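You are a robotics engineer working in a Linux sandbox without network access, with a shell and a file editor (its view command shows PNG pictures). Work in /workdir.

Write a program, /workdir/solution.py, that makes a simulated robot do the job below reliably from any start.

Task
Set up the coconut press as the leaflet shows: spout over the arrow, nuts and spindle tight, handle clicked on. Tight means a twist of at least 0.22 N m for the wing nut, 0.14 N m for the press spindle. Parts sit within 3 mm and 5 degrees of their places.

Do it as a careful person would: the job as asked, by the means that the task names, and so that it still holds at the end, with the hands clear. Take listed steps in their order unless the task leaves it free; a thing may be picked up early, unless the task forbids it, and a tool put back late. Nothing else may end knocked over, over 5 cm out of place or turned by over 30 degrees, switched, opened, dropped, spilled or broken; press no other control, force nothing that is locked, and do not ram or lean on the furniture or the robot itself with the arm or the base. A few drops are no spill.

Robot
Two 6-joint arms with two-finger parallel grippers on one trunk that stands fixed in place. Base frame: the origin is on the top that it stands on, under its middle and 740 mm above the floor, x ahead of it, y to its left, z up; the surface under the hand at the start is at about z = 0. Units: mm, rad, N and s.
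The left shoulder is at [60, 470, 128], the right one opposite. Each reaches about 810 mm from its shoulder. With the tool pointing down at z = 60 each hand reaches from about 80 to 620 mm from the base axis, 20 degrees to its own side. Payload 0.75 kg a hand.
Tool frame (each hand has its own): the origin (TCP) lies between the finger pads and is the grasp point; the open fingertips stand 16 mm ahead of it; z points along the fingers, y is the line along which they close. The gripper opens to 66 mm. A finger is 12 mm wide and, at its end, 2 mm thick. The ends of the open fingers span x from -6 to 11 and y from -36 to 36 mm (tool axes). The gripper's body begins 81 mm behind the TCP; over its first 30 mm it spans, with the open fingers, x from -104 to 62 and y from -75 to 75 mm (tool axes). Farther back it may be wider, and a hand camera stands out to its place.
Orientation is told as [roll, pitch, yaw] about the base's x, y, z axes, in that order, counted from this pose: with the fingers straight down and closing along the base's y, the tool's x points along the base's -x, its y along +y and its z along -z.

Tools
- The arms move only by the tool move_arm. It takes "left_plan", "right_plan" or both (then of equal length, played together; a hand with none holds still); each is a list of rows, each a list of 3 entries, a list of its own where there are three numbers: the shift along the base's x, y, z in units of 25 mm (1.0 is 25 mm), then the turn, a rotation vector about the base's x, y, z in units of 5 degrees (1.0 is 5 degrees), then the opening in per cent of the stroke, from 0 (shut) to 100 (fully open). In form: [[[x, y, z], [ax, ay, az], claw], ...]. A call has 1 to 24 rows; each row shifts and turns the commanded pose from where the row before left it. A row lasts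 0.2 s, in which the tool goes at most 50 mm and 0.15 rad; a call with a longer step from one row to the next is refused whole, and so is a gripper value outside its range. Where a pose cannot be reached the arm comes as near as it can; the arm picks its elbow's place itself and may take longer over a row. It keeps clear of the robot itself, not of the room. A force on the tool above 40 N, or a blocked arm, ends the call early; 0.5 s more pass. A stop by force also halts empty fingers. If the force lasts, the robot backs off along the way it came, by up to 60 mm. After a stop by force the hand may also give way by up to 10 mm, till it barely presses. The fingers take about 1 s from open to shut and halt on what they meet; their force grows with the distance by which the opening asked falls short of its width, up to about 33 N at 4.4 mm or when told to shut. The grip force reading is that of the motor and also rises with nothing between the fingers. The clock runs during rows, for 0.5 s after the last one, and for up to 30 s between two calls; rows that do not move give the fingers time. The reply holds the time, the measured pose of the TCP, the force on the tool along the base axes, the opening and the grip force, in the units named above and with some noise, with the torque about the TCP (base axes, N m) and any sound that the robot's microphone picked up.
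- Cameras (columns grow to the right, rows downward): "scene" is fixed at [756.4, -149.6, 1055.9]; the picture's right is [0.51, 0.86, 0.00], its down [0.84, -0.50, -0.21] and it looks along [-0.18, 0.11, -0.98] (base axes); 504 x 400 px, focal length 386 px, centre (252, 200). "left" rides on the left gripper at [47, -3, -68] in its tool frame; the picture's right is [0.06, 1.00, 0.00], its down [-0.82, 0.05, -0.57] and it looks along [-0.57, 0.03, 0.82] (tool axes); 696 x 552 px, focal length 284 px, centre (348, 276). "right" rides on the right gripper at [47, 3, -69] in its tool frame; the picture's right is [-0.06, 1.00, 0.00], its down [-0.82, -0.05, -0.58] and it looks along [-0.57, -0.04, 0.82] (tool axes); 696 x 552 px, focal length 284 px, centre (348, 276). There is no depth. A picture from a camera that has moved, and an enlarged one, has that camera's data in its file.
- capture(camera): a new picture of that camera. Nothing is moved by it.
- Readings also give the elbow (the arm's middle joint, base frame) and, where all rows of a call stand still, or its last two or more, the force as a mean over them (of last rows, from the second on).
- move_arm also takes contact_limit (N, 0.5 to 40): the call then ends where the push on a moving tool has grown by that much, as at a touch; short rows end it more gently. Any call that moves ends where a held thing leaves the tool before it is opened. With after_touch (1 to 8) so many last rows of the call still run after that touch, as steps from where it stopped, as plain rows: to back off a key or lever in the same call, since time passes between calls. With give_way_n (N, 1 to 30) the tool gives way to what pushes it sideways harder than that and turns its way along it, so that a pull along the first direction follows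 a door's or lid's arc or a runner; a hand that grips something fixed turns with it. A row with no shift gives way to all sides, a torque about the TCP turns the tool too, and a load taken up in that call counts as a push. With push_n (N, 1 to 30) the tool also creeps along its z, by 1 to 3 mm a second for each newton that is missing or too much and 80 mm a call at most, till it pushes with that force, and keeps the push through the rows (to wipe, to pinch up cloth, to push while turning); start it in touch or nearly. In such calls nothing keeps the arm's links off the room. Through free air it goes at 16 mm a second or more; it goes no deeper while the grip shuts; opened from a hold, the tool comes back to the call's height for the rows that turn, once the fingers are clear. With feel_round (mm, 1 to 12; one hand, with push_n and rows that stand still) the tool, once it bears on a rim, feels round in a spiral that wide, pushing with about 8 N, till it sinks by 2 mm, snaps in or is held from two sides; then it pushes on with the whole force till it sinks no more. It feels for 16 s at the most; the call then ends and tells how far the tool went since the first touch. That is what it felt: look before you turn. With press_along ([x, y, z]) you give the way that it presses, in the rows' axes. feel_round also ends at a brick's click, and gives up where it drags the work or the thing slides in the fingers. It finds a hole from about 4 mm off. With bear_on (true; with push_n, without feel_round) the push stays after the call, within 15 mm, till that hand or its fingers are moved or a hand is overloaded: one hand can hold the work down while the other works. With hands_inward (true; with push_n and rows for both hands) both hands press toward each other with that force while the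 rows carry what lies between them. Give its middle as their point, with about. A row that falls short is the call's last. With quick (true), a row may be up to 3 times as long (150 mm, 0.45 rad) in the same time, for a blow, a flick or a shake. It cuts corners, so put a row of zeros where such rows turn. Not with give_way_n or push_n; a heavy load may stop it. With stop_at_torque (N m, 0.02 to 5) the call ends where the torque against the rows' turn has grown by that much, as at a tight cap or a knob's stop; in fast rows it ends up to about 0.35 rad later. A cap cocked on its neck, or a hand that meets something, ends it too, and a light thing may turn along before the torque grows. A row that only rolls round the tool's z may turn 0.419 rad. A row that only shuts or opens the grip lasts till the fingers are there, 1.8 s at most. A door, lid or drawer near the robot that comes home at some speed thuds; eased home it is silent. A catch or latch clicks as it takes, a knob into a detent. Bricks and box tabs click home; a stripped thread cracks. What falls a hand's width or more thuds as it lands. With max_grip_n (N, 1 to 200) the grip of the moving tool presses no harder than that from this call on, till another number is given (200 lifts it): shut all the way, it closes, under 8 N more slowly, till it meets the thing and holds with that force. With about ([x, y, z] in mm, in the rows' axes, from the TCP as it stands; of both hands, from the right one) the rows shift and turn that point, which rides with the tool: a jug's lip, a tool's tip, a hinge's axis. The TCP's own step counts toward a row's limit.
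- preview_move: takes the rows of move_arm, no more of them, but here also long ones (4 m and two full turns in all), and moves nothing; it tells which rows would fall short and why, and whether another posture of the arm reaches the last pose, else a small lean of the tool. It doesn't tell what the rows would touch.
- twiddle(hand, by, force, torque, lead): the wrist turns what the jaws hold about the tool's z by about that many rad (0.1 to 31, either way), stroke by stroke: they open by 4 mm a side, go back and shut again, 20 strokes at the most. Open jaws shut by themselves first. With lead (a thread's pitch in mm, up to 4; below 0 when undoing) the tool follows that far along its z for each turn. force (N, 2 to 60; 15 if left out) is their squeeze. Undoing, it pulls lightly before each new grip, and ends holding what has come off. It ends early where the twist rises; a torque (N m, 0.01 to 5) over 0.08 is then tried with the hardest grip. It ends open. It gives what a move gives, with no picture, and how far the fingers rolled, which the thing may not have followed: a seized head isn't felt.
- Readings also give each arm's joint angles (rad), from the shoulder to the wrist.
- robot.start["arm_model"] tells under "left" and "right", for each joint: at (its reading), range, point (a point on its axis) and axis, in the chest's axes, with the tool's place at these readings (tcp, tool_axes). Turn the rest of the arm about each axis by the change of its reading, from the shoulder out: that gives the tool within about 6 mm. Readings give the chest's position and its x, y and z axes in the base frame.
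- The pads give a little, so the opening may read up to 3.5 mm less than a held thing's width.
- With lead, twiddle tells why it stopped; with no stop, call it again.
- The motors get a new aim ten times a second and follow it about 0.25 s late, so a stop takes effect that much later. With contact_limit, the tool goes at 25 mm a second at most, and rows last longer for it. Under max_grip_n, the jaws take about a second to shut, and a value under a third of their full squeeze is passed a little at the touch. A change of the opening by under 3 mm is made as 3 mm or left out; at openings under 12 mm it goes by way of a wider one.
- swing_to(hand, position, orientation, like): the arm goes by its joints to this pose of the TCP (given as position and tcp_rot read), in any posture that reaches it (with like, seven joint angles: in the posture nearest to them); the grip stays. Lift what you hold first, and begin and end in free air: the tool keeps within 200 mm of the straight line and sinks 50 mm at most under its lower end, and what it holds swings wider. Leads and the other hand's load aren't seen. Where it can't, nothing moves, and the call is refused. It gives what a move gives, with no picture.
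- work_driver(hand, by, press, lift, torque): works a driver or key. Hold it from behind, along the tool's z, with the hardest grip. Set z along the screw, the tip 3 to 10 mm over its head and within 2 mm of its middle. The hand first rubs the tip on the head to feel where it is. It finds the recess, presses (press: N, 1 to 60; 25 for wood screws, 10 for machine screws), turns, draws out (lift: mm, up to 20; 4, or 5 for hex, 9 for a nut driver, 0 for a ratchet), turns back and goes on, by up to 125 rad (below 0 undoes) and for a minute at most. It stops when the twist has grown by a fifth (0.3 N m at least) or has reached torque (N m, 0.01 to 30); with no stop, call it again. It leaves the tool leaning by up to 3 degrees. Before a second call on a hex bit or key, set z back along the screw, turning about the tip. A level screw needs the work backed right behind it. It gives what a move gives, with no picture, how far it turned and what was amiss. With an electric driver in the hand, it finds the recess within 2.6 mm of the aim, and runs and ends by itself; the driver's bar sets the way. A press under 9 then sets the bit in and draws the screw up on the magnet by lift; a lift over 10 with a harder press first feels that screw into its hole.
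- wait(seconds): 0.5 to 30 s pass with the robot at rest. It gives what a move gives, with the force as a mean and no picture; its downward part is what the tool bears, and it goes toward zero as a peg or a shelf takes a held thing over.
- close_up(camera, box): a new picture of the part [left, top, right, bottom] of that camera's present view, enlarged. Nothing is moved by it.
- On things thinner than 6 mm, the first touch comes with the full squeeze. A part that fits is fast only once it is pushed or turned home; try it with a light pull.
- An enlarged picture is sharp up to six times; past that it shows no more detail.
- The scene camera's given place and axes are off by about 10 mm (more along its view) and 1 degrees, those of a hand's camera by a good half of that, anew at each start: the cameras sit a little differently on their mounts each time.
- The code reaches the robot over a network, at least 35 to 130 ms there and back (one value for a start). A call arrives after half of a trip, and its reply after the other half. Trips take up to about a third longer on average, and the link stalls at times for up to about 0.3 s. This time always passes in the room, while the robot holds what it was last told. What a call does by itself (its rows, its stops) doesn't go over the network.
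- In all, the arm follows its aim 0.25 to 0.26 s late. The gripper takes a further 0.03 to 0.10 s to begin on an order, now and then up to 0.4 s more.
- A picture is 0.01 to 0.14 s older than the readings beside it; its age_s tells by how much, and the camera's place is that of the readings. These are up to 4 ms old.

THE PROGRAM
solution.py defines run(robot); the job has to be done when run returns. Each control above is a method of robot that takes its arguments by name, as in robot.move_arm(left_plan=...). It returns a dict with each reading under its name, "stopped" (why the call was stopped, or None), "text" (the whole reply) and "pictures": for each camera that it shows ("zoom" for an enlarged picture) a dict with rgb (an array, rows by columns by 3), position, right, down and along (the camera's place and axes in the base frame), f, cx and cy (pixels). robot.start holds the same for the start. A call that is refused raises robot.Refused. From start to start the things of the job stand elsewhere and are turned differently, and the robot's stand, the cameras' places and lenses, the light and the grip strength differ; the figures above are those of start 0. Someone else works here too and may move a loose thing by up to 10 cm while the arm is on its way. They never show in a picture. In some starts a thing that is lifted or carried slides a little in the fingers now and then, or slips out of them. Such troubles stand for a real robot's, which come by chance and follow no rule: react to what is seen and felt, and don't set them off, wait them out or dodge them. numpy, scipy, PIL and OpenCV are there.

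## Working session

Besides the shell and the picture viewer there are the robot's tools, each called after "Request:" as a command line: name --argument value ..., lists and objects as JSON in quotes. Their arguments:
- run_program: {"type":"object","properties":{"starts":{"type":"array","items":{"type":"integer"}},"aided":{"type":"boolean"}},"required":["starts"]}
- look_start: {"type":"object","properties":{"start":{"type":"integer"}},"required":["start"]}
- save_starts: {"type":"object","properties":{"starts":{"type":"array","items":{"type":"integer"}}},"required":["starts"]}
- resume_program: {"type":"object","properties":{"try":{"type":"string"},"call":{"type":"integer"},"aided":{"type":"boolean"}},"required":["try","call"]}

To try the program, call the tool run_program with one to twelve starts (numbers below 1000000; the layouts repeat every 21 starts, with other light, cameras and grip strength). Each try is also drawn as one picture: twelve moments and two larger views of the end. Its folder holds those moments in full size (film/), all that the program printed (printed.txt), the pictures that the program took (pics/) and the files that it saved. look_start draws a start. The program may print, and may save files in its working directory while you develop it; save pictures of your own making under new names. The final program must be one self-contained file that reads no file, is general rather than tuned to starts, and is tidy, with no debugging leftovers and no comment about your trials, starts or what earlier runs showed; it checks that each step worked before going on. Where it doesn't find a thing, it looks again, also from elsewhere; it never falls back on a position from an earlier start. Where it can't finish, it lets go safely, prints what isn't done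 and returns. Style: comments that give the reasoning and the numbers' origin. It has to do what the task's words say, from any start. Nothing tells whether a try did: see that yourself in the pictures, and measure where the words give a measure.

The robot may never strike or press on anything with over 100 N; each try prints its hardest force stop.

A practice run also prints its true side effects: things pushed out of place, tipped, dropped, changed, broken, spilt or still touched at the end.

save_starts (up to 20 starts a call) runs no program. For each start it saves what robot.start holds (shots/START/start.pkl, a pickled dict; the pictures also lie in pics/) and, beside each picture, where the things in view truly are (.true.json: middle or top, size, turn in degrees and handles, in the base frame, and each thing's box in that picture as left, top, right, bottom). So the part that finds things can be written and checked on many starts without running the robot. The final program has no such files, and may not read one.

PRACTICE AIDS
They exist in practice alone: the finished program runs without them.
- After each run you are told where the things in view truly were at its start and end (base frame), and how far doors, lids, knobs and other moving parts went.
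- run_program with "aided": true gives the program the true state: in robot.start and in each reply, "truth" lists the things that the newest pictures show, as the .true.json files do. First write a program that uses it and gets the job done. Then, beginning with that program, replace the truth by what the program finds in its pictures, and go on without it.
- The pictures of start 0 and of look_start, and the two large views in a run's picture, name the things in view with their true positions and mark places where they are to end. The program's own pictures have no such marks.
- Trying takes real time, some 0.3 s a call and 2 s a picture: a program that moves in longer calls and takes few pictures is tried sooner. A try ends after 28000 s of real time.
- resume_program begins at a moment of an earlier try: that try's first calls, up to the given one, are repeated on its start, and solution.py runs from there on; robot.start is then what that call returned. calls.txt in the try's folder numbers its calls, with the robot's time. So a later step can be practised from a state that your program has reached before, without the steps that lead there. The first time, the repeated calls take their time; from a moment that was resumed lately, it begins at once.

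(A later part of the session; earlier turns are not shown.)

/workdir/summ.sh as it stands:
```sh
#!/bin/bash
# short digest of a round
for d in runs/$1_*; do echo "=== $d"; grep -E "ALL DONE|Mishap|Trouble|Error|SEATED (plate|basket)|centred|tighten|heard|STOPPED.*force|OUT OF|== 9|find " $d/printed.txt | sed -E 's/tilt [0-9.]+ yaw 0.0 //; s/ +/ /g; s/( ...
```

```bash
cd /workdir && ./summ.sh 067
```

```text
=== runs/067_start69
[43] find basket
 [167] SEATED basket off 0.7 h -0.6 xy [-0.5 -0.5] TRUE rel [ 1. 0. 57.] yaw -143.0 tilt 0
 centred off 1.1 h 0.0 xy [-0.1 -1.1] TRUE rel [ 2. 1. 50.] yaw -13.0 tilt 0
Mishap: the right arm was stopped in row 9 (right hand): the held thing left the tool; the commanded pose is now the measured one.
[302] find plate
Mishap: the right arm was stopped in row 1 (right hand): the held thing left the tool; the commanded pose is now the measured one.
[326] find plate
 [368] SEATED plate off 0.4 h 0.1 xy [ 0.3 -0.2] TRUE rel [ 1. 1. 95.] yaw -255.0 tilt 0
 [513] tighten drag 0.08: 0.01/23.8 0.03/23.8 0.05/23.8 0.04/23.8 0.06/24.0 0.06/24.3 0.10/24.3 0.26/24.0 0.04/24.0 0.10/24.0 0.13/24.6 [528] STOPPED 
 [633] tighten drag 0.08: .. 0.09/24.0 0.35/24.6 0.43/24.6 -> True lean 0
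 [794] tighten drag 0.07: .. 0.28/9.5 0.30/9.5 0.34/9.5 -> True lean 4
 [851] heard: snap
== 9handle done at call 853, sim 1257s real 1494s
ALL DONE
=== runs/067_start70
Mishap: the right arm was stopped in row 5 (right hand): the held thing left the tool; the commanded pose is now the measured one.
[148] find basket
 [191] SEATED basket off 1.3 h -0.3 xy [ 1.2 -0.3] TRUE rel [ 0. 1. 57.] yaw -223.0 tilt 0
 centred off 1.0 h -0.0 xy [ 1. -0.] TRUE rel [ 0. 1. 50.] yaw -17.0 tilt 0
 [320] SEATED plate off 1.4 h 0.2 xy [-1.1 1.1] TRUE rel [-1. -2. 95.] yaw 20.0 tilt 0
 [464] tighten drag 0.09: .. 0.28/24.7 0.38/25.1 0.40/25.5 -> True lean 1
 [583] tighten drag 0.08: .. 0.15/24.3 0.37/24.3 0.45/24.7 -> True lean 0
 [751] tighten drag 0.08: .. 0.30/9.5 0.28/9.5 0.34/9.5 -> True lean 4
 [815] heard: snap
== 9handle done at call 817, sim 1237s real 1468s
ALL DONE
=== runs/067_start71
 [165] SEATED basket off 0.5 h -0.4 xy [0.4 0.3] TRUE rel [-1. 0. 57.] yaw -174.0 tilt 0
 centred off 0.9 h 0.0 xy [-0.1 0.9] TRUE rel [-1. 0. 50.] yaw -262.0 tilt 0
 [323] SEATED plate off 0.3 h -0.4 xy [-0.3 -0.4] TRUE rel [ 0. 0. 95.] yaw -112.0 tilt 0
 [461] tighten drag 0.08: .. 0.36/24.5 0.36/24.5 0.42/24.8 -> True lean 0
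 [571] tighten drag 0.10: .. 0.33/24.5 0.44/25.1 0.55/25.1 -> True lean 0
 [721] tighten drag 0.10: .. 0.32/9.6 0.34/9.6 0.53/9.9 -> True lean 2
 [778] heard: snap
== 9handle done at call 780, sim 1140s real 1366s
ALL DONE
=== runs/067_start73
 [178] SEATED basket off 0.3 h -0.5 xy [-0.1 -0.1] TRUE rel [ 1. -1. 57.] yaw -178.0 tilt 0
 centred off 0.4 h -0.0 xy [-0.3 -0.2] TRUE rel [-1. -1. 50.] yaw -93.0 tilt 0
Mishap: the plate is not where it was.
[238] find plate
 [286] SEATED plate off 1.2 h -0.3 xy [-0.2 -1.2] TRUE rel [ 1. 0. 95.] yaw -71.0 tilt 0
Mishap: the left arm was stopped in row 5 (left hand): the held thing left the tool; the commanded pose is now the measured one.
[306] find beam
 [471] tighten drag 0.08: .. 0.31/24.3 0.38/24.3 0.44/24.3 -> True lean 1
 [590] tighten drag 0.08: .. 0.33/24.7 0.41/25.1 0.43/25.1 -> True lean 1
 [760] tighten drag 0.08: .. 0.31/9.9 0.27/9.9 0.48/9.9 -> True lean 5
 [815] heard: snap
== 9handle done at call 817, sim 1279s real 1497s
ALL DONE
=== runs/067_start78
 [202] SEATED basket off 0.9 h -0.5 xy [0.4 0.9] TRUE rel [ 0. 0. 57.] yaw -249.0 tilt 0
 centred off 1.0 h 0.2 xy [0.5 0.8] TRUE rel [ 0. 1. 50.] yaw 56.0 tilt 0
 [368] SEATED plate off 0.6 h 0.0 xy [0.6 0. ] TRUE rel [ 0. 0. 95.] yaw -79.0 tilt 0
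 [530] tighten drag 0.08: .. 0.13/24.6 0.36/25.0 0.53/25.0 -> True lean 1
 [651] tighten drag 0.06: .. 0.31/24.3 0.37/24.3 0.46/24.3 -> True lean 1
 [836] tighten drag 0.09: .. 0.32/9.9 0.31/9.9 0.43/10.6 -> True lean 8
 [899] heard: snap
== 9handle done at call 901, sim 1258s real 1499s
ALL DONE
=== runs/067_start87
 [201] SEATED basket off 0.8 h -0.5 xy [0.1 1. ] TRUE rel [ 0. 0. 57.] yaw 21.0 tilt 0
 centred off 1.2 h 0.2 xy [-0.5 1.1] TRUE rel [ 0. -1. 50.] yaw 15.0 tilt 0
 [321] SEATED plate off 0.9 h -1.1 xy [0.6 0.2] TRUE rel [ 0. 1. 95.] yaw -41.0 tilt 0
 [483] tighten drag 0.08: .. 0.33/24.6 0.38/25.0 0.44/25.0 -> True lean 0
 [613] tighten drag 0.09: .. 0.37/24.6 0.41/24.6 0.51/24.6 -> True lean 0
 [799] tighten drag 0.09: .. 0.29/9.8 0.28/9.8 0.46/10.1 -> True lean 7
 [860] heard: snap
== 9handle done at call 862, sim 1249s real 1488s
Mishap: the pan has left its place.
Mishap: the pan has left its place.
Mishap: the pan has left its place.
Mishap: the pan has left its place.
Mishap: the pan has left its place.
 if upto>=9: job.persist(job.check); print('ALL DONE')
 raise Trouble(last)
<run_path>.Trouble: the pan has left its place
```

```bash
cd /workdir && sed -n 1,80p runs/067_start87/printed.txt | cut -c1-220
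```

```text
   [15] left sees base 0.74 n279 moved [-0.2  1.1 -2. ] [ 9.3 16.3  4. ] err [12.4 -5.2 -0. ] yaw 1.2 tilt 0.0/0
   [21] left sees base 0.80 n306 moved [-0.1  0.8 -1.3] [-1.1  5.2  0.8] err [11.4 -1.2 -0. ] yaw 0.7 tilt 0.0/0
   [25] left sees base 0.79 n271 moved [-0.1  0.  -0.1] [-0.6 -1.1  1.6] err [11.2 -0.2 -0. ] yaw 0.7 tilt 0.0/0
   [33] right sees base 0.76 n304 moved [-1.4  3.1  0. ] [ -6.4   8.4 -12.7] err [ 5.  -0.4 -0. ] yaw 0.3 tilt 0.0/0
   [37] right sees base 0.80 n283 moved [ 0.5  0.5 -0.4] [-0.9 -0.1 -4.8] err [ 4.2  0.7 -0. ] yaw 0.1 tilt 0.0/0
[44] fetch_base
   base at [377.3 -26.5  -0. ]  err [ 4.3  0.5 -0. ] yaw -0.0 tilt 0.0/0
arrow 0.0
== 0prep done at call 85, sim 186s real 205s
[85] take pan right lean 10/0 at [ 606.1 -254.9   10. ]
   [90] right sees pan 0.70 n274 moved [ 0.2 -0.  -0. ] [ 3.7 -1.2  0. ] err [-2.3 13.  -0. ] yaw -59.7 tilt 0.1/0
   [106] right sees pan 0.74 n233 moved [-0.4  0.  -2.5] [ 1.3 -1.6 -0.5] err [-2.5 13.1 -0.3] yaw -59.7 tilt 0.4/0
   gap 2.0 32.5
   to free place [ 540. -120.    0.]
   [112] r tilt 0.5 yaw 0.5 off 1.9 h 22.8 xy [-1.2  1.6] f [-7.8, -4.9, -1.9]
   [115] r tilt 0.3 yaw 0.4 off 0.4 h 6.8 xy [ 0.4 -0.2] f [3.7, 3.2, -0.5]
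   [119] r tilt 0.7 yaw -0.6 off 2.7 h 1.4 xy [-0.7  2.7] f [-4.7, -2.7, -2.2]
   [122] right sees pan 0.67 n281 moved [-0.5  0.1  0.2] [-0.7  0.8 -3. ] err [ 10.9 -10.8   0.3] yaw -59.4 tilt 0.4/0
[122] take pan right lean 10/0 at [ 537.4 -120.6    0.2]
   [136] right sees pan 0.65 n175 moved [ 0.3 -0.1  1.7] [ 1.5  0.9 -0.2] err [ 12.  -11.1  -0.9] yaw -60.0 tilt 1.1/1
   gap 2.0 33.1
   [140] r tilt 0.3 yaw 0.0 off 0.8 h 150.6 xy [ 0.1 -0.7] f [3.1, 5.8, 0.0]
   [143] r tilt 0.3 yaw -0.2 off 1.1 h 10.7 xy [-1.   0.5] f [2.7, 3.8, -1.2]
   [151] r tilt 0.1 yaw 0.1 off 0.8 h 0.1 xy [-0.1  0.8] f [0.1, 0.7, 0.3]
   [154] SEATED pan tilt 0.3 yaw 0.4 off 1.1 h -0.2 xy [-0.3  1.1] TRUE rel [ 7. 12. 31.] yaw 60.0 tilt 0
== 1pan done at call 154, sim 276s real 303s
[154] take basket right lean 15/0 at [ 397.  -364.1    5.9]
   [159] right sees basket 0.85 n237 moved [-2.8  2.5 -0. ] [2.2 2.8 3.1] err [ 4.8  0.5 -1.6] yaw 0.0 tilt 0.2/0
   gap 2.7 32.9
   [181] r tilt 0.4 yaw 0.0 off 3.9 h 147.7 xy [ 1.4 -3.4] f [4.7, 5.2, 1.3]
   [184] r tilt 0.4 yaw 0.0 off 1.1 h 11.6 xy [-1.3  0.2] f [-1.0, -1.0, 0.1]
   [198] r tilt 0.6 yaw 0.0 off 0.9 h 0.1 xy [0.2 1. ] f [0.9, 1.7, -0.4]
   [201] SEATED basket tilt 0.4 yaw 0.0 off 0.8 h -0.5 xy [0.1 1. ] TRUE rel [ 0.  0. 57.] yaw 21.0 tilt 0
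== 2basket done at call 201, sim 332s real 360s
[201] take bundle right lean 15/0 at [ 417.2 -458.1    7.3]
   [206] right sees bundle 0.71 n163 moved [-0.6 -0.8 -0.1] [ 0.4 -1.3  2.8] err [ 5.4  1.  -1.4] yaw 0.0 tilt 0.5/0
   gap 55.4 4.9
   [216] right sees base 0.70 n78 moved [-0.1 -0.2  0.1] [ 1.6 -0.6 -0.2] err [ 3.7  0.2 -0. ] yaw 0.0 tilt 0.0/0
   [216] r tilt 0.4 yaw 0.0 off 3.6 h 150.9 xy [-1.5 -3.4] f [1.8, 4.3, 0.3]
   [219] r tilt 0.3 yaw 0.0 off 1.1 h 75.2 xy [ 0.9 -0.2] f [1.6, 3.6, 0.3]
   [227] r tilt 0.6 yaw 0.0 off 2.5 h 40.6 xy [-0.9 -2.1] f [0.5, 0.7, 0.6]
   [232] r tilt 1.4 yaw 0.0 off 0.7 h 37.3 xy [-0.6  1.2] f [3.0, 3.9, 0.2]
   [235] r tilt 1.2 yaw 0.0 off 0.9 h 37.2 xy [ 0.1 -0.4] f [2.4, 2.3, -0.9]
   [240] right sees bundle 0.51 n148 moved [-0.3  0.  -0. ] [ 1.5  1.1 -0.6] err [ 2.8 -0.5 -0.6] yaw 0.0 tilt 0.0/0
   drag [ 0.6 -1.3] TRUE rel [ 0.  2. 50.] yaw 15.0 tilt 0
   [261] right sees bundle 0.52 n149 moved [-0.4 -0.3 -0. ] [1.5 0.9 0.9] err [ 3.   0.4 -0.5] yaw 0.0 tilt 0.0/0
   drag [ 0.5 -1.2] TRUE rel [ 0.  1. 50.] yaw 15.0 tilt 0
   [275] right sees bundle 0.53 n139 moved [-0.2 -0.1 -0. ] [-0.6  1.   1.1] err [ 2.9  0.7 -0.4] yaw 0.0 tilt 0.0/0
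   centred tilt 0.0 yaw 0.0 off 1.2 h 0.2 xy [-0.5  1.1]  TRUE rel [ 0. -1. 50.] yaw 15.0 tilt 0
== 3bundle done at call 275, sim 418s real 452s
[275] take plate right lean 15/0 at [ 551.6 -420.1   10. ]
   [278] right sees plate 0.84 n275 moved [-0.2  0.1  0. ] [ 0.  -1.7 -1.2] err [ 5.6  1.5 -0.6] yaw 0.0 tilt 0.2/0
   gap 21.1 33.2
   [291] r tilt 1.0 yaw 0.0 off 2.9 h 93.2 xy [0.5 2.6] f [-3.4, -5.5, -3.6]
   [294] r tilt 0.4 yaw 0.0 off 1.6 h 21.6 xy [1.5 0.4] f [1.9, 2.2, -0.1]
   [314] r tilt 2.0 yaw 0.0 off 1.3 h 0.0 xy [ 0.4 -0.7] f [-0.7, 1.5, -0.9]
   [318] r tilt 2.7 yaw 0.0 off 1.1 h -0.1 xy [0.2 0.1] f [1.8, 1.9, -1.4]
   [321] right sees plate 0.70 n170 moved [ 1.1 -1.  -0. ] [ 0.6  1.  -1. ] err [ 3.6  0.  -1. ] yaw 0.0 tilt 1.4/0
   [321] SEATED plate tilt 1.3 yaw 0.0 off 0.9 h -1.1 xy [0.6 0.2] TRUE rel [ 0.  1. 95.] yaw -41.0 tilt 0
== 4plate done at call 321, sim 467s real 505s
[321] take beam left lean 35/4 at [649.7 222.9  29. ]
   [328] left sees beam 0.90 n326 moved [-0.  -0.1  0. ] [-1.6 -0.   0. ] err [2.7 1.3 0. ] yaw 0.3 tilt 0.1/0
   gap 29.6 33.7
   [349] l tilt 0.2 yaw 0.1 off 1.9 h 36.9 xy [1.7 0.9] f [5.3, -7.0, -3.9]
   [357] l tilt 0.6 yaw 0.5 off 1.6 h 33.2 xy [ 0.8 -1.3] f [2.6, -3.3, -1.8]
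   [358] r tilt 0.7 yaw 0.4 off 2.2 h 33.8 xy [ 1.2 -1.7] f [2.6, -3.3, -1.8]
   [368] pressed 6 {'feel_round': 3}
   [369] l tilt 0.6 yaw -0.1 off 0.7 h -0.7 xy [0.4 0.4] f [0.7, -2.4, -0.4]
   [370] r tilt 0.6 yaw -0.0 off 0.8 h -0.4 xy [0.5 0.5] f [0.7, -2.4, -0.4]
   [373] SEATED beam tilt 0.3 yaw -0.0 off 0.9 h -0.4 xy [0.7 0.6] TRUE rel [  0.   1. 145.] yaw 0.0 tilt 0
== 5beam done at call 373, sim 550s real 622s
[373] take wing nut left lean 35/0 at [569.  229.6  29. ]
   [382] left sees wing nut 0.79 n300 moved [ 0.4 -0.2 -0.4] [-2.1  1.9 -0.4] err [ 3.3  1.7 -0.2] yaw 0.5 tilt 0.2/0
   gap 36.7 33.2
   [398] l tilt 0.4 yaw 0.0 off 2.3 h 23.9 xy [ 0.4 -2.3] f [1.1, -1.2, -0.9]
   [403] left sees base 0.44 n7 NO moved [ 0.  0. -0.] [0.2 0.2 0.1] err [3.8 0.4 0. ] yaw -0.0 tilt 0.0/0
   [403] l tilt 0.3 yaw 0.0 off 0.8 h 13.7 xy [ 0.8 -0.4] f [-1.0, 0.4, -2.2]
   [414] left sees base 0.00 n4 NO moved [0. 0. 0.] [0. 0. 0.] err [3.8 0.4 0. ] yaw -0.0 tilt 0.0/0
   [414] l tilt 3.6 yaw 0.0 off 0.4 h 7.9 xy [-0.9 -0.6] f [0.1, -0.8, 0.9]
   [417] left sees wing nut 0.82 n223 moved [ 2.7  0.2 10.5] [-1.1  0.4 -1.1] err [ 3.5  0.  -1. ] yaw -0.9 tilt 1.0/0
```

```bash
cd /workdir && cat src/h_job.py
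```

```text
# ---------------------------------------------------------------- moving and finding

# Areas as (x0, x1, y0, y1): where the things are laid out for the job, and the whole table.
RIGHT, MIDDLE, LEFT = (310, 730, -510, -80), (230, 720, -200, 220), (370, 730, 90, 500)
TABLE = (180, 740, -600, 600)


def corners(area):
    return np.array([(x, y, z) for x in area[:2] for y in area[2:] for z in (0, 60)], float)


def tiles(area, side):
    """The area in equal parts of at most that side."""
    xs, ys = (np.linspace(a, b, 1 + int(np.ceil((b - a) / side))) for a, b in (area[:2], area[2:]))
    return [(*x, *y) for x in zip(xs, xs[1:]) for y in zip(ys, ys[1:])]


class Looker(Bench):
    """Takes the cameras to where they see."""

    def other(self, arm):
        return self.right if arm is self.left else self.left

    def nearest(self, point):
        return min(self.arms, key=lambda arm: norm(point - arm.links.shoulder))

    def travel(self, arm, goal):
        for leg in Room(self, arm).route(goal):
            if np.abs(leg[-1] - arm.links.q).max() > .01:
                arm.follow(leg, 25. if arm.held else 40.)

    def parking(self, arm):
        """In front of the shoulder, where the arm hides little from the scene camera."""
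        return shift(300, 500 * np.sign(arm.links.shoulder[1]), 260) @ pointing(0)

    def park(self, *arms):
        for arm in arms:
            if norm((arm.pose() - self.parking(arm))[:3, 3]) > 40:
                self.travel(arm, self.parking(arm))

    def look(self, arm, thing, *marks, at=None, margin=12., least=.35, moved=None):
        """One picture by the hand's camera, enlarged on the thing. True if the thing was seen."""
        picture = self.shoot(arm.camera, thing.skin() if at is None else at, margin)
        seen = self.observe(arm.camera, picture, thing, least, moved)
        for mark in marks:
            self.observe(arm.camera, picture, mark, least=.5)
        return seen

    def viewpoints(self, arm, point, distance, leans=(20, 40)):
        """Poses of the tool, within reach, from which its camera sees the point just past the fingertips."""
        leans = [spin(2, a * DEG) @ spin(1, -b * DEG) @ spin(2, -a * DEG) for a in range(0, 360, 30) for b in leans]
        turns = [R @ pointing(roll * DEG) for R in [np.eye(4), *leans] for roll in range(0, 360, 45)]
        poses = [shift(*point - apply(R @ arm.camera.place, distance * unit((0, -.35, 1)))) @ R for R in turns]
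        return [T for T in poses if arm.slack(arm.angles(T)) > .15]

    def go_to_any(self, arm, poses, room=25):
        """Takes the arm to the first of the poses that has room and a free way. False if there is none."""
        around = Room(self, arm)
        for T in itertools.islice((T for T in poses if around.clearance(arm.angles(T)) > room), 6):
            try:
                around.route(T)
            except Trouble:
                continue
            self.travel(arm, T)
            return True
        return False

    def watch(self, arm, thing, marks):
        """Takes the arm to where its camera tells best how the thing stands against the marks."""
        def doubt(T):
            saved = self.known.covariance.copy(), arm.links.q
            arm.links.q = arm.angles(T)
            arm.tool.loosen(STRAY, keep=0.)
            thing.loosen(spread(2., 2., 3., 3.))
            for body in (thing, *marks):
                matcher, seen = self.matcher(arm.camera, arm.camera.wide, body), inv(arm.camera.pose()) @ body.pose()
                points, _, normal = matcher.visible(seen, 4)
                J = matcher.rates(seen, points, normal)
                self.accept(arm.camera, body, seen, J.T @ J / 4)
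            total = np.trace(self.known.doubt(thing, marks[0])[3:, 3:])
            self.known.covariance, arm.links.q = saved
            return total

        room = Room(self, arm)
        poses = self.viewpoints(arm, thing.pose()[:3, 3], 220, (20, 40, 60))
        return self.go_to_any(arm, sorted((T for T in poses if room.clearance(arm.angles(T)) > 25), key=doubt))

    def overview(self, points, distance=300., margin=0.):
        """A picture of these points from above by the nearer hand: (camera, picture), or None."""
        arm = self.nearest(points.mean(0))
        self.park(self.other(arm))
        poses = self.viewpoints(arm, points.mean(0), distance)
        if not self.go_to_any(arm, sorted(poses, key=lambda T: -(T @ arm.camera.place)[2, 3])):
            return None
        arm.grip(OPEN)  # shut fingers hide a third of the view
        return arm.camera, self.shoot(arm.camera, points, margin)

    def spot(self, thing, camera, picture, area):
        """Whether the thing is in the area. A shadow or a corner may mimic it, but hardly from a second side."""
        if self.search(thing, [(camera, picture, area)], least=.42, fallen=True):
            view = self.overview(thing.skin(), 200 + thing.shape.radius, 25)
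            thing.found = not view or self.observe(*view, thing, .5, spread(5., 10., 3., 3.))
            if view and thing.found:
                self.observe_turn(*view, thing)
        return thing.found

    def find(self, thing):
        """Looks for a thing round its last place, then all over the table; from afar, then with the hands."""
        last = thing.pose()
        side = np.clip(8 * thing.shape.radius, 150, 400)  # so that it is at least 60 pixels wide
        areas = [tuple(np.add.outer(last[:2, 3], (-side / 2, side / 2)).flat)]
        areas += sorted(tiles(TABLE, side), key=lambda area: norm(corners(area).mean(0) - last[:3, 3]))
        for some in (areas[:len(areas) // 4 + 1], areas[len(areas) // 4 + 1:]):
            for area in some:
                self.park(*self.arms)
                if self.spot(thing, self.scene, self.shoot(self.scene, corners(area)), area):
                    return
            for area in some:
                view = self.overview(corners(area))
                if view and self.spot(thing, *view, area):
                    return
        thing.parent, thing.place = None, last
        raise Trouble(f'the {thing.name} was not found')

    def survey(self):
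        """Finds the things with the scene camera, first where they are laid out for the job."""
        for arm in self.arms:
            arm.anchor()
            arm.follow([arm.angles(self.parking(arm))], 45.)
        shots = {area: self.shoot(self.scene, corners(area)) for area in (RIGHT, MIDDLE, LEFT)}
        for thing, shot, area in ((self.base, MIDDLE, (430, 640, -100, 180)), (self.rack, LEFT, (480, 620, 200, 410)),
                                  (self.board, RIGHT, (480, 620, -400, -190)),
                                  (self.leaflet, MIDDLE, (220, 360, -80, 130))):
            if not self.search(thing, [(self.scene, shots[shot], area)], (np.pi / 2, .4)):
                self.find(thing)
        right, middle, left = ([(self.scene, picture, area)] for area, picture in shots.items())
        x, y = self.rack.pose()[:2, 3]
        closer = [(self.scene, self.shoot(self.scene, corners(area)), area)
                  for area in tiles((x - 140, x + 140, y - 140, y + 140), 150)]
        for slab, things, views in ((self.board, (self.pan, self.basket, self.plate), right),
                                    (self.board, (self.bundle,), right + middle),
                                    (self.rack, (self.beam, self.handle), left),
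                                    (self.rack, (self.spindle, *self.nuts), closer)):
            for thing in things:
                if not self.search(thing, views):
                    thing.place = slab.pose()  # where a wider search will begin

    def calibrate(self, arm):
        """Looks at the base three times, each time from where the tool's true pose is least certain."""
        def doubt(T):
            here, arm.links.q = arm.links.q, arm.angles(T)
            total = np.trace(self.known.doubt(arm.tool, self.base)[3:, 3:])
            arm.links.q = here
            return total

        if not self.base.found:
            self.find(self.base)
        tried, seen = [], 0
        while seen < 3:
            poses = sorted(self.viewpoints(arm, apply(self.base.pose(), (0, 0, 50)), 280), key=doubt, reverse=True)
            # Before the first look the hand may be 25 mm from where it is read.
            poses = (T for T in poses if all(norm((T - U)[:3, 3]) > 40 for U in tried))
            if len(tried) > seen + 2 or not self.go_to_any(arm, poses, room=34):
                self.base.found = False
                raise Trouble(f'the {arm.side} camera does not show the base')
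            tried.append(arm.pose())
            picture = self.shoot(arm.camera)
            seen += self.observe_fingers(arm, picture) and self.observe(arm.camera, picture, self.base, least=.5)
        self.park(arm)

    def arrow_turn(self):
        """0 or a half turn: on which of the base's long sides the brass arrow shows on the green paint."""
        patch = [(x, y, BASE_TOP) for x in range(-2, 3) for y in range(-65, -59)]
        for by_hand in (False, True):
            view = self.overview(self.base.skin()) if by_hand else (
                self.scene, self.shoot(self.scene, self.base.skin(), 15))
            if view and self.observe(*view, self.base):
                camera, picture = view
                seen = inv(camera.pose()) @ self.base.pose()
                spots = [picture.project(apply(seen @ spin(2, turn), patch)) for turn in (0, np.pi)]
                red = [cv2.remap(picture.log, *uv.T[:, None].astype(np.float32), cv2.INTER_LINEAR)[0].mean(0)
                       @ (1, -1, 0) for uv in spots]
                if abs(red[0] - red[1]) > .3:
                    return np.pi * np.argmax(red)
        raise Trouble('the arrow on the base was not found')


# ---------------------------------------------------------------- handling

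def in_fingers(thing, twist_deg, pivot_deg, slide, across):
    """A covariance for a held thing, which pivots and slides between the pads but hardly leaves their plane."""
    A = adjoint(inv(thing.place))
    return A @ np.diag(np.square([twist_deg * DEG, pivot_deg * DEG, twist_deg * DEG, slide, across, slide])) @ A.T


class Handler(Looker):
    """Picks things up and puts them down."""

    def see_held(self, arm, eye, *marks, at=None):
        """Has the camera of the arm eye see how the held thing sits; it may have slid in the fingers."""
        thing = arm.held
        thing.loosen(in_fingers(thing, .8, 1.2, .7, .4))
        return self.look(eye, thing, *marks, at=at, margin=20 if eye is arm else 40,
                         moved=in_fingers(thing, 5., 9., 6., 1.5))

    def check_held(self, arm, *marks, at=None):
        if arm.gap < max(arm.width - 5, SHUT) or not self.see_held(arm, arm, *marks, at=at):
            raise Trouble(f'the {arm.held.name} is not in the hand as it was')

    def approach(self, thing, arm, grasp, opening):
        """Brings the open fingers to a grasp on the thing."""
        self.park(self.other(arm))
        arm.opening = opening
        arm.grip(opening, max_grip_n=200)
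        self.travel(arm, arm.raised(thing.pose() @ grasp @ shift(z=-55), 0))
        thing.loosen(in_axes(thing.pose(), spread(4. if tilt_of(thing.pose()) > DEG else .5, 6., 3., 1.)))
        # Someone may move it while the hand comes, so it gets a second look from close by.
        for back in (-25, 0):
            if not self.look(arm, thing, least=.42, moved=in_axes(thing.pose(), spread(2., 10., 8., 1.))):
                thing.found = False
                raise Trouble(f'the {thing.name} is not where it was')
            T = thing.pose() @ grasp @ shift(z=back)
            arm.line(T)
            arm.settle(T, within=(2., 2., 1.2, 1.5))

    def take(self, thing, arm, width):
        """Grips the thing, lifts it and sees how it sits in the hand."""
        arm.grip(0, max_grip_n=HOLDS[thing.name].force)
        if not max(width - 5, SHUT) < arm.gap < width + 5:
            thing.found = False
            raise Trouble(f'the fingers missed the {thing.name}')
        thing.hand_to(arm.tool)
        thing.loosen(in_fingers(thing, 3., 3., 1.2, 1.2))
        arm.held, arm.width = thing, width
        arm.line(shift(z=lift_of(thing, thing.pose())) @ arm.pose(), 8., free=False)
        self.check_held(arm)

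    def way_in(self, arm, seat):
        """The turn about its axis with which the held thing best goes into the seat, or None."""
        choices = [(0., lifted(arm.carrying(seat.pose() @ S), seat.release, seat.rise), S) for S in twins(seat.period)]
        best = Room(self, arm).best(choices, arm.gap)

    def lower(self, arm, seat):
        """Carries the held thing over its seat and lets it down into it."""
        thing, turn, watcher = arm.held, self.way_in(arm, seat), None
        if turn is None:
            raise Trouble(f'the {thing.name} cannot be brought to its place in this grip')

        def over(z):
            return seat.pose() @ turn @ shift(z=z)

        def height():
            return seat.miss(thing)[3]

        def look():
            both = np.vstack([thing.skin(), apply(over(0), thing.shape.skin)])
            self.check_held(arm, *seat.marks, at=both)
            if watcher:
                self.see_held(arm, watcher, *seat.marks, at=both)

        def home():
            look()
            return height() < seat.release + (.8 if seat.thread else 2)

        def slide():
            """Each step mends the drift of the last. Where it meets a rim, the soft arm presses with a few N."""
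            sag = arm.sag
            for z in [*(z for z in seat.mouth - np.array([-1, 2, 10, 20]) if z > seat.release + 1), seat.release - 1]:
                arm.settle(over(z), thing, seat.within, tries=4)
                if height() > z + 3:
                    break
            arm.sag = sag  # what a touch seems to tell of it is wrong
            arm.relax()
            if home():
                return True
            if seat.marks and seat.miss(thing)[2] < 1.5:
                arm.press(3, 4)
                return home()
            return False

        def feel():
            """The spiral makes a thing creep in the fingers; only the beam, with its two studs, gets several."""
            for _ in range(4 if thing is self.beam else 1):
                before = height()
                arm.press(6 if thing is self.beam else 4, 6, feel_round=2 if thing in self.nuts else 3)
                if home():
                    return True
                if height() > before - 1:
                    break
            return False

        def drop():
            """The fingers don't fit in beside it, so it is centred where their tips clear the rim by 4 mm."""
            tips = apply(inv(thing.pose()) @ arm.pose(), finger_shape(arm.gap).skin)[:, 2].min()
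            goal = seat.mouth + 4 - tips
            arm.line(arm.carrying(over(goal + 4)), 5.)
            for _ in range(4):
                look()
                if arm.settle(over(goal), thing, seat.within, tries=0):
                    break
                arm.settle(over(goal), thing, seat.within)
            return seat.miss(thing)[2] < 2 and height() > goal - 2.5

        self.travel(arm, arm.carrying(over(seat.rise)))
        look()
        arm.line(arm.carrying(over(seat.mouth + 10)), 10.)
        for attempt in range(6):
            # The beam hides the studs from the camera of the hand that holds it.
            if seat.marks and attempt == (0 if thing is self.beam else 2):
                watcher = self.other(arm) if self.watch(self.other(arm), thing, seat.marks) else None
            arm.settle(over(seat.mouth + 6), thing, (1., seat.within[1], 1.5, 2.))
            look()
            arm.settle(over(seat.mouth + 3), thing, seat.within)
            way = 'feel' if seat.way == 'slide' and attempt in (2, 4) else seat.way
            if {'slide': slide, 'feel': feel, 'drop': drop}[way]():
                break
        else:
            raise Trouble(f'the {thing.name} does not go into its place')
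        # Pan, basket and plate each have a millimetre of play, which would add up, and the handle 6 degrees.
        for _ in range(3):
            _, yaw, offset, _ = seat.miss(thing)
            if seat.marks and seat.way == 'slide' and (abs(yaw) > 2 or offset > 1.2):
                arm.settle(over(seat.release + 1), thing, (2., 1., .6, 1.), tries=3)
                look()

    def let_go(self, arm, seat=None):
        thing = arm.held
        arm.grip(arm.opening, max_grip_n=200)
        arm.held = None
        if seat and seat.way == 'drop':
            thing.put(seat.parent, seat.place, spread(.2, 1., 3., .5))
        else:
            thing.hand_to(seat and seat.parent)
            thing.loosen(spread(2., 2., 1., 1.5))
        self.back_off(arm)

    def back_off(self, arm):
        arm.line(arm.raised(arm.pose() @ shift(z=-45), 0))

    def recover(self):
        """After a mishap: puts down what a hand still holds and takes both hands away."""
        for arm in sorted(self.arms, key=lambda arm: arm.held is not None):
            thing = arm.held
            arm.anchor()
            if thing:
                arm.line(arm.raised(arm.pose(), arm.pose()[2, 3] + 30), 8., free=False)
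                thing.loosen(spread(10., 10., 5., 5.))
                if arm.gap > SHUT and self.see_held(arm, arm):
                    self.set_down(arm)
                else:
                    thing.hand_to(None)
                    thing.found, arm.held = False, None
            elif norm((arm.pose() - self.parking(arm))[:3, 3]) > 40:
                arm.grip(arm.gap + 12, max_grip_n=200)
                self.back_off(arm)
            self.park(arm)

    def set_down(self, arm):
        """Puts the held thing on a free place; failing that, straight down on whatever is under it."""
        thing = arm.held
        places = itertools.islice(free_places(self, thing, arm.pose()[:2, 3]), 40)
        for place in itertools.islice((place for place in places if self.way_in(arm, place) is not None), 2):
            try:
                self.lower(arm, place)
            except Trouble as trouble:
                print(f'Mishap: {trouble}.')
                continue
            return self.let_go(arm, place)
        for _ in range(4):  # a call goes down by 80 mm at the most
            before = arm.pose()[2, 3]
            arm.press(2, 24)
            if arm.pose()[2, 3] > before - 5:
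                break
        self.let_go(arm)
        thing.found = False

    def tip_up(self, nut):
        """Takes a fallen nut by the faces of its hub and puts it down so steeply that it drops onto its foot."""
        def grasp(yaw, dip, turn, lean=0):
            """The tool on a hub at the origin, whose axis points to yaw and dip below level."""
            return spin(2, yaw) @ spin(1, dip) @ pointing(turn * DEG, lean * DEG) @ shift(-4, 0, -13)

        lying, takes = nut.pose(), []
        arm, hub = self.nearest(lying[:3, 3]), shift(*apply(lying, (0, 0, HUB_HIGH / 2)))
        for turn, lean in itertools.product((-90, 90), range(-30, 31, 10)):
            # With all of its dip the lower finger would meet the table.
            T = hub @ grasp(np.arctan2(lying[1, 2], lying[0, 2]), (tilt_of(lying) - np.pi / 2) / 2, turn, lean)
            takes.append((abs(lean) / 10, lifted(T, 0, 20), (inv(lying) @ T, turn)))
        take = Room(self, arm, {nut: None}, alone=True).best(takes, 26)
        if not take:
            raise beyond_reach(nut)
        on_nut, turn = take[1]
        self.approach(nut, arm, on_nut, 26)
        self.take(nut, arm, HUB_HIGH)
        # It rights itself from 48 degrees on; this leaves it at 38, and the hand 10 mm over the table.
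        poses = [(number / 5, place.pose() @ shift(z=18) @ grasp(yaw * DEG, -52 * DEG, turn))
                 for number, place in zip(range(12), free_places(self, nut, lying[:2, 3])) for yaw in range(0, 360, 20)]
        put = Room(self, arm).best([(cost, lifted(T, -6, 15), T) for cost, T in poses], 20)
        if not put:
            raise Trouble('there is no room to set the wing nut up')
        self.travel(arm, shift(z=15) @ put[1])
        arm.settle(put[1], within=(1.5, 5., 5., 3.))
        arm.press(2, 10)
        self.let_go(arm)
        self.find(nut)

    def bring(self, thing):
        """Brings the thing into its seat, if need be by way of a new grip. Gives the arm that did it."""
        for _ in range(3):
            if thing in self.nuts and tilt_of(thing.pose()) > 45 * DEG:
                self.tip_up(thing)
        for _ in range(3):
            plan = plan_transfer(self, thing, thing.pose(), thing.seat)
            place, (arm, grasp, number) = (thing.seat, plan) if plan else plan_stopover(self, thing)
            thing.grasps_tried.append((arm.side, number))
            self.approach(thing, arm, grasp, HOLDS[thing.name].opening)
            self.take(thing, arm, HOLDS[thing.name].width)
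            self.lower(arm, place)
            self.let_go(arm, place)
            thing.grasps_tried.pop()
            if place is thing.seat:
                return arm
            self.look(arm, thing, margin=25)
        raise Trouble(f'no grip brings the {thing.name} to its place')
```

```bash
cd /workdir && cat src/f_bench.py src/c_vision.py
```

```text
# ---------------------------------------------------------------- looking

class Bench:
    """The arms, the cameras and the things on the table."""

    def __init__(self, robot):
        self.robot, self.known = robot, Filter()
        self.left, self.right = self.arms = [Arm(robot, side, self.known) for side in ('left', 'right')]
        picture = Picture(robot.start['pictures']['scene'])
        self.scene = Camera(self.known, 'scene', None, picture.read, spread(.8, .8, 8., 14.), picture)
        half = np.pi
        self.things = [Thing(self.known, *kind) for kind in (
            ('base', base_shape(), half), ('leaflet', leaflet_shape(), 2 * half),
            ('board', slab_shape(BOARD_TOP), half), ('rack', slab_shape(RACK_TOP), half),
            ('pan', pan_shape(), 2 * half), ('basket', basket_shape(), 0, (90, 0)), ('plate', plate_shape(), 0),
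            ('bundle', bundle_shape(), 0, (90, 0)), ('beam', beam_shape(), half), ('handle', handle_shape(), half),
            ('spindle', spindle_shape(), half / 2, (80, 0), (80, 45)),
            *[('wing nut', nut_shape(), half, (90, -18), (90, 18), (122, 0))] * 2)]
        (self.base, self.leaflet, self.board, self.rack, self.pan, self.basket, self.plate, self.bundle,
         self.beam, self.handle, self.spindle, *self.nuts) = self.things

    def shoot(self, camera, points=None, margin=0.):
        """A new picture; enlarged to just show these points of the room and a margin in mm."""
        if points is None:
            data = self.robot.capture(camera=camera.name)['pictures'][camera.name]
        else:
            wide, C = camera.wide, apply(inv(camera.pose()), points)
            uv, pad = wide.project(C), margin * wide.f / np.maximum(C[:, 2:], 30)
            lo, hi = np.clip([(uv - pad).min(0), (uv + pad).max(0)], 0, wide.size)
            half = wide.size / 2 * np.clip(((hi - lo) / wide.size).max(), 1 / 6, 1)
            middle = np.clip((lo + hi) / 2, half, wide.size - half)
            box = np.round(np.r_[middle - half, middle + half]).astype(int).tolist()
            data = self.robot.close_up(camera=camera.name, box=box)['pictures']['zoom']
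        picture = Picture(data)
        for arm in self.arms:
            if camera is arm.camera:  # the joints may have crept since the last move
                arm.take_pose(picture.read @ inv(camera.nominal))
        return picture

    def matcher(self, camera, picture, thing):
        """A matcher that leaves out what the arms and the other things hide."""
        view = inv(camera.pose())
        screens = [(t.shape, view @ t.pose(), 0.) for t in self.things if t.found and t is not thing]
        for arm in self.arms:
            if camera is arm.camera:
                screens.append((finger_shape(round(arm.gap, 1)), view @ arm.pose(), -.7))
            else:
                screens += [(shape, view @ T, -4.) for shape, T in arm.solids()]
        return Matcher(picture, thing.shape, screens)

    def accept(self, camera, body, seen, information):
        # However many pixels agree, a shape is no truer than about 0.2 mm and 0.2 degrees; the bundle is lumpy.
        floor = spread(1., 1., .6, .6) if body is self.bundle else spread(.2, .2, .2, .2)
        self.known.update(body, camera, seen, np.linalg.solve(np.eye(6) + information @ floor, information))

    def observe(self, camera, picture, thing, least=.35, moved=None):
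        """Looks for the thing where it is expected, and learns from it. True if it is there.

        moved: the covariance of a mishap that may have befallen it, tried where the fit is poor.
        """
        matcher, expected = self.matcher(camera, picture, thing), inv(camera.pose()) @ thing.pose()
        # A search that is too narrow ends on the wrong edges, so it covers more than the doubt.
        doubt = 3 * self.known.doubt(thing, camera)
        found = matcher.find(expected, doubt)
        if moved is not None and found[0] < .65:
            wider = matcher.find(expected, doubt + moved)
            if wider[0] > max(found[0] + .06, least):
                found = wider
                thing.loosen(moved)
        if found[0] >= least:
            self.accept(camera, thing, *found[1:])
        return found[0] >= least

    def observe_turn(self, camera, picture, thing):
        """Tries every turn about its axis, since most edges of a pan, a nut or the spindle fit at any."""
        if thing in (self.pan, self.spindle, *self.nuts):
            matcher, seen = self.matcher(camera, picture, thing), inv(camera.pose()) @ thing.pose()
            turns = np.arange(0, thing.period, (2 if thing is self.pan else 5) * DEG)
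            matches = [matcher.match(seen @ spin(2, turn)) for turn in turns]
            # A sum of what exceeds chance, for a mean would favour the turns that hide the spout.
            scores = [(match - .15).sum() / (len(matches[0]) + 10) for match in matches]
            if max(scores) > scores[0] + .015:
                thing.move(spin(2, turns[np.argmax(scores)]))
                thing.loosen(spread(0, 3., 0, 0))
                self.observe(camera, picture, thing)

    def observe_fingers(self, arm, picture):
        """The fingers in their own camera's picture tell where that camera sits on the hand."""
        matcher = Matcher(picture, finger_edges(arm.gap))
        share, seen, information = matcher.find(inv(arm.camera.place), self.known.doubt(arm.tool, arm.camera))
        if share > .6:
            self.accept(arm.camera, arm.tool, seen, information)
        return share > .6

    def resting(self, thing, x, y, yaw, tilt=0., roll=0.):
        """The pose of a thing that stands or lies at this place, and the doubt that goes with it."""
        T, z, doubt = shift(x, y) @ spin(2, yaw) @ spin(0, tilt) @ spin(2, roll), 0., spread(.05, 10., 30., .1)
        if thing in (self.base, self.leaflet, self.board, self.rack):
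            return T, doubt
        radius = np.abs(thing.shape.skin[:, 0]).max()
        for slab, top in ((self.board, BOARD_TOP), (self.rack, RACK_TOP), (self.base, BASE_TOP)):
            outside = (np.abs(apply(inv(slab.pose()), (x, y, 0))) - slab.shape.bounds[1])[:2].max()
            if slab.found and outside < -6:
                z = top
            elif slab.found and outside < radius and slab is self.board:  # it may stand aslant on the edge
                z, doubt = .7 * top, spread(8., 10., 30., 2.5)
        if tilt:
            z -= apply(T, thing.shape.skin)[:, 2].min()
        elif thing.at_seat((x, y)):  # let fall, it may have stuck on the way in
            short = min(thing.seat.mouth / 2, 10)
            z, doubt = thing.seat.pose()[2, 3] + short, spread(4., 10., 30., short)
        elif thing is self.spindle and z == RACK_TOP:
            z -= SPINDLE_SUNK
        return shift(z=z) @ T, doubt

    def candidates(self, camera, picture, thing, area, turns):
        """The likeliest poses of the thing within the area (x0, x1, y0, y1), of the turns (yaw, tilt, roll).

        Gives for each the share, pose and information of its fit, and the resting pose with its doubt.
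        """
        matcher, view = self.matcher(camera, picture, thing), inv(camera.pose())
        distance = norm(apply(view, (np.mean(area[:2]), np.mean(area[2:]), 0)))
        stride, pixel = min(70., distance / 8), distance / picture.f
        cell = int(np.clip(thing.shape.radius / 25 / pixel, 2, 6))
        bare, slid = Matcher(picture, thing.shape), []
        for x in np.arange(area[0] + stride / 2, area[1] + stride / 2, stride):
            for y in np.arange(area[2] + stride / 2, area[3] + stride / 2, stride):
                for turn in turns:
                    W = self.resting(thing, x, y, *turn)[0]
                    match, T = bare.slide(view @ W, in_axes(W, spread(0, 0, 30., 0)), .7 * stride / pixel, cell)
                    slid.append((match, *(camera.pose() @ T)[:2, 3], *turn))
        found, tried = [], []
        for _, x, y, yaw, tilt, roll in sorted(slid, reverse=True):
            W, doubt = self.resting(thing, x, y, yaw, tilt, roll)
            if any(norm((W - V)[:2, 3]) < 8 and norm((W - V)[:3, :3]) < .42 for V in tried) or self.occupied(thing, W):
                continue
            tried.append(W)
            rolled = spread(2., 15., .5, .5) if tilt else 0
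            near = in_axes(W, spread(.7, 0, 0, 5.) + np.minimum(doubt, spread(8., 4., 4., 10.))) + rolled
            found.append((*matcher.find(view @ W, near), W, in_axes(W, doubt) + rolled))
            if len(tried) == 6:
                break
        return found

    def occupied(self, thing, T):
        """Whether something else is known to be where this thing would be."""
        def depth(other):
            return -other.shape.distance(apply(inv(other.pose()) @ T, thing.shape.skin)).min()

        if thing in (self.leaflet, self.board, self.rack) or thing.at_seat(T[:3, 3]):
            return False
        if self.rack.found and thing is not self.spindle and depth(self.rack) > 5:
            return True
        x, y, _ = apply(inv(self.leaflet.pose() @ LEAFLET_LEAN) @ T, thing.shape.skin.mean(0))
        if self.leaflet.found and abs(x) < 210 and y > 0:  # what seems to be behind the leaflet is drawn on it
            return True
        parts = [t for t in self.things if t.found and t not in (thing, self.leaflet, self.board, self.rack)]
        places = [part.pose() for part in parts] + thing.mimics
        return any(depth(part) > 1.2 for part in parts) or any(norm((P - T)[:3, 3]) < 15 for P in places)

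    def search(self, thing, views, yaw=(0., np.pi), least=.4, fallen=False):
        """Finds a thing that is turned by yaw[0] +- yaw[1] in one of the views (camera, picture, area)."""
        span = min(2 * yaw[1], thing.period)
        n = 1 + int(span * np.clip(thing.shape.radius / 10, 3, 12))
        kinds = [[(yaw[0] + span * ((k + .5) / n - .5), 0., 0.) for k in range(n)]]
        if fallen:
            kinds += [[np.multiply((a, *fall), DEG) for a in range(0, 360, 10)] for fall in thing.falls]
        thing.found = False
        found = [(*f, camera, picture) for camera, picture, area in views for turns in kinds
                 for f in self.candidates(camera, picture, thing, area, turns) if f[0] >= least]
        if found:
            # Most things land on their feet, so a standing pose gets a bonus.
            _, seen, information, W, doubt, camera, picture = max(found, key=lambda f: f[0] + .12 * f[3][2, 2])
            thing.put(None, W, doubt)
            self.accept(camera, thing, seen, information)
            self.observe_turn(camera, picture, thing)
            thing.found = True
        return thing.found
# ---------------------------------------------------------------- pictures

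def doubled(normal):
    """Each direction with its angle doubled, so that an edge counts alike from both sides."""
    return np.c_[normal[:, 0] ** 2 - normal[:, 1] ** 2, 2 * normal[:, 0] * normal[:, 1]].astype(np.float32)


class Picture:
    def __init__(self, data):
        self.rgb = np.asarray(data['rgb'])
        self.f, self.centre = data['f'], np.array([data['cx'], data['cy']]) - .5
        axes = np.stack([data['right'], data['down'], data['along']], 1)
        self.read = frame(Rotation.from_matrix(axes).as_matrix(), data['position'])
        self.size = np.array(self.rgb.shape[1::-1])
        # On a log scale an edge in the shade counts like one in the light. Colour gets more
        # weight than brightness, since the edge of a shadow has little of it.
        log = np.log(self.rgb.astype(np.float32) + 25)
        grey = log.mean(2, keepdims=True)
        self.log = .7 * grey + 2 * (log - grey)
        self.cache = {}

    def project(self, P):
        return self.centre + self.f * P[..., :2] / np.maximum(P[..., 2:], 1e-3)

    def gradients(self, blur):
        if blur not in self.cache:
            smooth = cv2.GaussianBlur(self.log, (0, 0), blur)
            self.cache[blur] = [cv2.Sobel(smooth, -1, *d, scale=.31 * blur) for d in ((1, 0), (0, 1))]
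        return self.cache[blur]

    def directions(self, cell):
        """Per cell of pixels, the edges' direction as a doubled angle; of length 1 for a clear edge."""
        if ('directions', cell) not in self.cache:
            gx, gy = self.gradients(max(1., .6 * cell))
            z = (gx * gx - gy * gy).sum(2) + 2j * (gx * gy).sum(2)
            z = z / (np.abs(z) + .1 ** 2)
            z = cv2.GaussianBlur(np.dstack([z.real, z.imag]), (0, 0), .5 * cell)
            self.cache['directions', cell] = z[::cell, ::cell].copy()
        return self.cache['directions', cell]

    def nearest_edges(self, uv, normal, reach):
        """For each point the way along its normal to the likeliest edge, and that edge's clearness."""
        s = np.arange(-int(reach) - 2, int(reach) + 3, dtype=np.float32)
        at = (uv[:, None] + s[None, :, None] * normal[:, None]).astype(np.float32)
        gx, gy = (cv2.remap(g, at[..., 0], at[..., 1], cv2.INTER_CUBIC)
                  for g in self.gradients(1. if reach < 6 else 1.5))
        nx, ny = normal[:, 0, None, None], normal[:, 1, None, None]
        # An edge counts only where it runs within 30 degrees of the expected one.
        g = np.sqrt(np.maximum(((gx * nx + gy * ny) ** 2 - 3 * (gy * nx - gx * ny) ** 2).sum(2), 0))
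        mid = g[:, 1:-1]
        clear = (mid >= g[:, :-2]) * (mid > g[:, 2:]) * mid ** 2 / (mid ** 2 + .08 ** 2)
        k = (clear * mid ** .25 * np.exp(-.5 * (s[1:-1] / (.6 * reach)) ** 2)).argmax(1)
        rows = np.arange(len(uv))
        a, b, c = g[rows, k], g[rows, k + 1], g[rows, k + 2]
        return s[k + 1] + np.clip(.5 * (a - c) / np.minimum(a - 2 * b + c, -1e-9), -.5, .5), clear[rows, k]

    def best_shift(self, uv, normal, reach, cell):
        """The shift of up to reach pixels that lays an outline best on the edges, and the match."""
        r = int(reach / cell) + 1
        field = np.pad(self.directions(cell), ((r + 1, r + 1), (r + 1, r + 1), (0, 0)))
        total = np.zeros((2 * r + 1, 2 * r + 1), np.float32)
        for (u, v), want in zip(np.round(uv / cell).astype(int) + 1, doubled(normal)):
            total += field[v:v + 2 * r + 1, u:u + 2 * r + 1] @ want
        v, u = np.unravel_index(total.argmax(), total.shape)
        return np.array([u - r, v - r]) * cell, total[v, u] / (len(uv) + 10)


class Matcher:
    """Fits one shape to one picture. Poses are those of the shape in the camera's frame."""

    def __init__(self, picture, shape, screens=()):
        self.picture, self.shape, self.screens = picture, shape, screens

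    def visible(self, T, pixels):
        """The edge points in view, about pixels apart: own frame, place and normal in the picture."""
        pic, eye = self.picture, inv(T)[:3, 3]
        P, tangent = self.shape.outline(eye, max(pixels * norm(eye) / pic.f, .3))
        C = apply(T, P)
        uv = pic.project(C)
        normal = unit((pic.project(C + .05 * tangent @ T[:3, :3].T) - uv)[:, ::-1] * (1, -1))
        seen = (C[:, 2] > 10) & (uv > 3).all(1) & (uv < pic.size - 4).all(1) & ~self.shape.hides(P, eye)
        for shape, place, skin in self.screens:
            seen[seen] = ~shape.hides(apply(inv(place), C[seen]), inv(place)[:3, 3], skin)
        return P[seen], uv[seen], normal[seen]

    def rates(self, T, P, way):
        """How many pixels each point moves along its way, per small motion of the shape."""
        C = apply(T, P)
        g = np.c_[way, -(way * C[:, :2]).sum(1) / C[:, 2]] * self.picture.f / C[:, 2:] @ T[:3, :3]
        return np.c_[np.cross(P, g), g]

    def match(self, T):
        """For each point of the outline at T, how well the picture's edge there runs along it; 1 at best."""
        _, uv, normal = self.visible(T, 3)
        at = np.vstack([uv / 2, (0, 0)]).astype(np.float32)  # remap refuses an empty list
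        directions = cv2.remap(self.picture.directions(2), at[None], None, cv2.INTER_LINEAR)[0, :-1]
        return (directions * doubled(normal)).sum(1)

    def slide(self, T, doubt, reach, cell):
        """T moved by the best shift in the picture, in the way that its covariance makes likeliest."""
        P, uv, normal = self.visible(T, 2.5 * cell)
        if len(P) < 8:
            return 0., T
        step, match = self.picture.best_shift(uv, normal, reach, cell)
        J = np.array([self.rates(T, P, np.tile(way, (len(P), 1))).mean(0) for way in np.eye(2)])
        return match, T @ motion(doubt @ J.T @ np.linalg.solve(J @ doubt @ J.T + 1e-3 * np.eye(2), step))

    def fit(self, T, expected, doubt, reach):
        """Draws T onto the edges. Gives the share of the outline found, the pose and its information."""
        prior = np.linalg.inv(doubt + 1e-10 * np.eye(6))
        for reach in np.maximum(reach * .7 ** np.arange(7), 3):
            P, uv, normal = self.visible(T, 4)
            if len(P) < 12:
                return 0., T, np.zeros((6, 6))
            # The shapes are true to about 0.2 mm, the edges to about a pixel.
            noise = np.hypot(1., .2 * self.picture.f / np.median(apply(T, P)[:, 2]))
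            off, clear = self.picture.nearest_edges(uv, normal, max(reach, 2 * noise))
            J, x = self.rates(T, P, normal), np.zeros(6)
            for scale in (.6, .6, .3, .3, .3):
                miss = (off - J @ x) / max(scale * reach, noise)
                weight = clear / (1 + miss ** 2) ** 2 / (2 * noise) ** 2
                information = J.T @ (J * weight[:, None])
                x = np.linalg.solve(information + prior, J.T @ (weight * off) + prior @ numbers(inv(T) @ expected))
            T = T @ motion(x)
        # Points that crowd together, as on a ring seen edge-on, count as one.
        count = 1 / KDTree(uv).query_ball_point(uv, 2., return_length=True)
        return count @ (clear * np.exp(-.5 * ((off - J @ x) / noise) ** 2)) / (count.sum() + 9), T, information

    def guesses(self, expected, doubt, P, normal):
        """A few poses whose edges run like the picture's: the best of random draws, bred from coarse to fine."""
        pic, random = self.picture, np.random.default_rng(0)
        J, prior = self.rates(expected, P, normal), np.linalg.inv(doubt + 1e-10 * np.eye(6))
        reach = np.sqrt(np.percentile(((J @ doubt) * J).sum(1), 90))
        best, brood, scatter = np.zeros((1, 6)), 6000, doubt
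        for cell in [cell for cell in (12, 8, 8, 5, 5) if cell < reach / 1.5] + [3, 3, 2, 2]:
            steps = random.multivariate_normal(np.zeros(6), scatter, brood * len(best), check_valid='ignore')
            X = np.vstack([best, np.repeat(best, brood, 0) + steps])
            moved = P @ Rotation.from_rotvec(-X[:, :3]).as_matrix() + X[:, None, 3:]
            at = (pic.project(apply(expected, moved)) / cell).astype(np.float32)
            match = (cv2.remap(pic.directions(cell), at, None, cv2.INTER_LINEAR) * doubled(normal)).sum((1, 2))
            best = X[np.argsort(.01 * ((X @ prior) * X).sum(1) - match / (len(P) + 10))[:100]]
            brood, scatter = 14, np.linalg.inv(2 * prior + J.T @ J / len(P) / (.4 * cell) ** 2)
        unlike = []
        for x in best:
            if all(norm(J @ (x - y)) > 3 * np.sqrt(len(P)) for y in unlike):
                unlike.append(x)
        return [expected @ motion(x) for x in unlike[:4]]

    def find(self, expected, doubt):
        """Like fit, from starting points that cover the doubt about the expected pose."""
        def worth(found):
            """A fit far from the expected pose may lie on the wrong edges, so it has to be that much better."""
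            way = numbers(inv(expected) @ found[1])
            return found[0] - .015 * way @ np.linalg.solve(doubt + 1e-10 * np.eye(6), way)

        P, _, normal = self.visible(expected, 6)
        if len(P) < 8:
            return 0., expected, np.zeros((6, 6))
        some = slice(None, None, 1 + len(P) // 120)
        fits = [self.fit(T, expected, doubt, 7) for T in self.guesses(expected, doubt, P[some], normal[some])]
        return max([self.fit(expected, expected, doubt, 8), *fits], key=worth)
```

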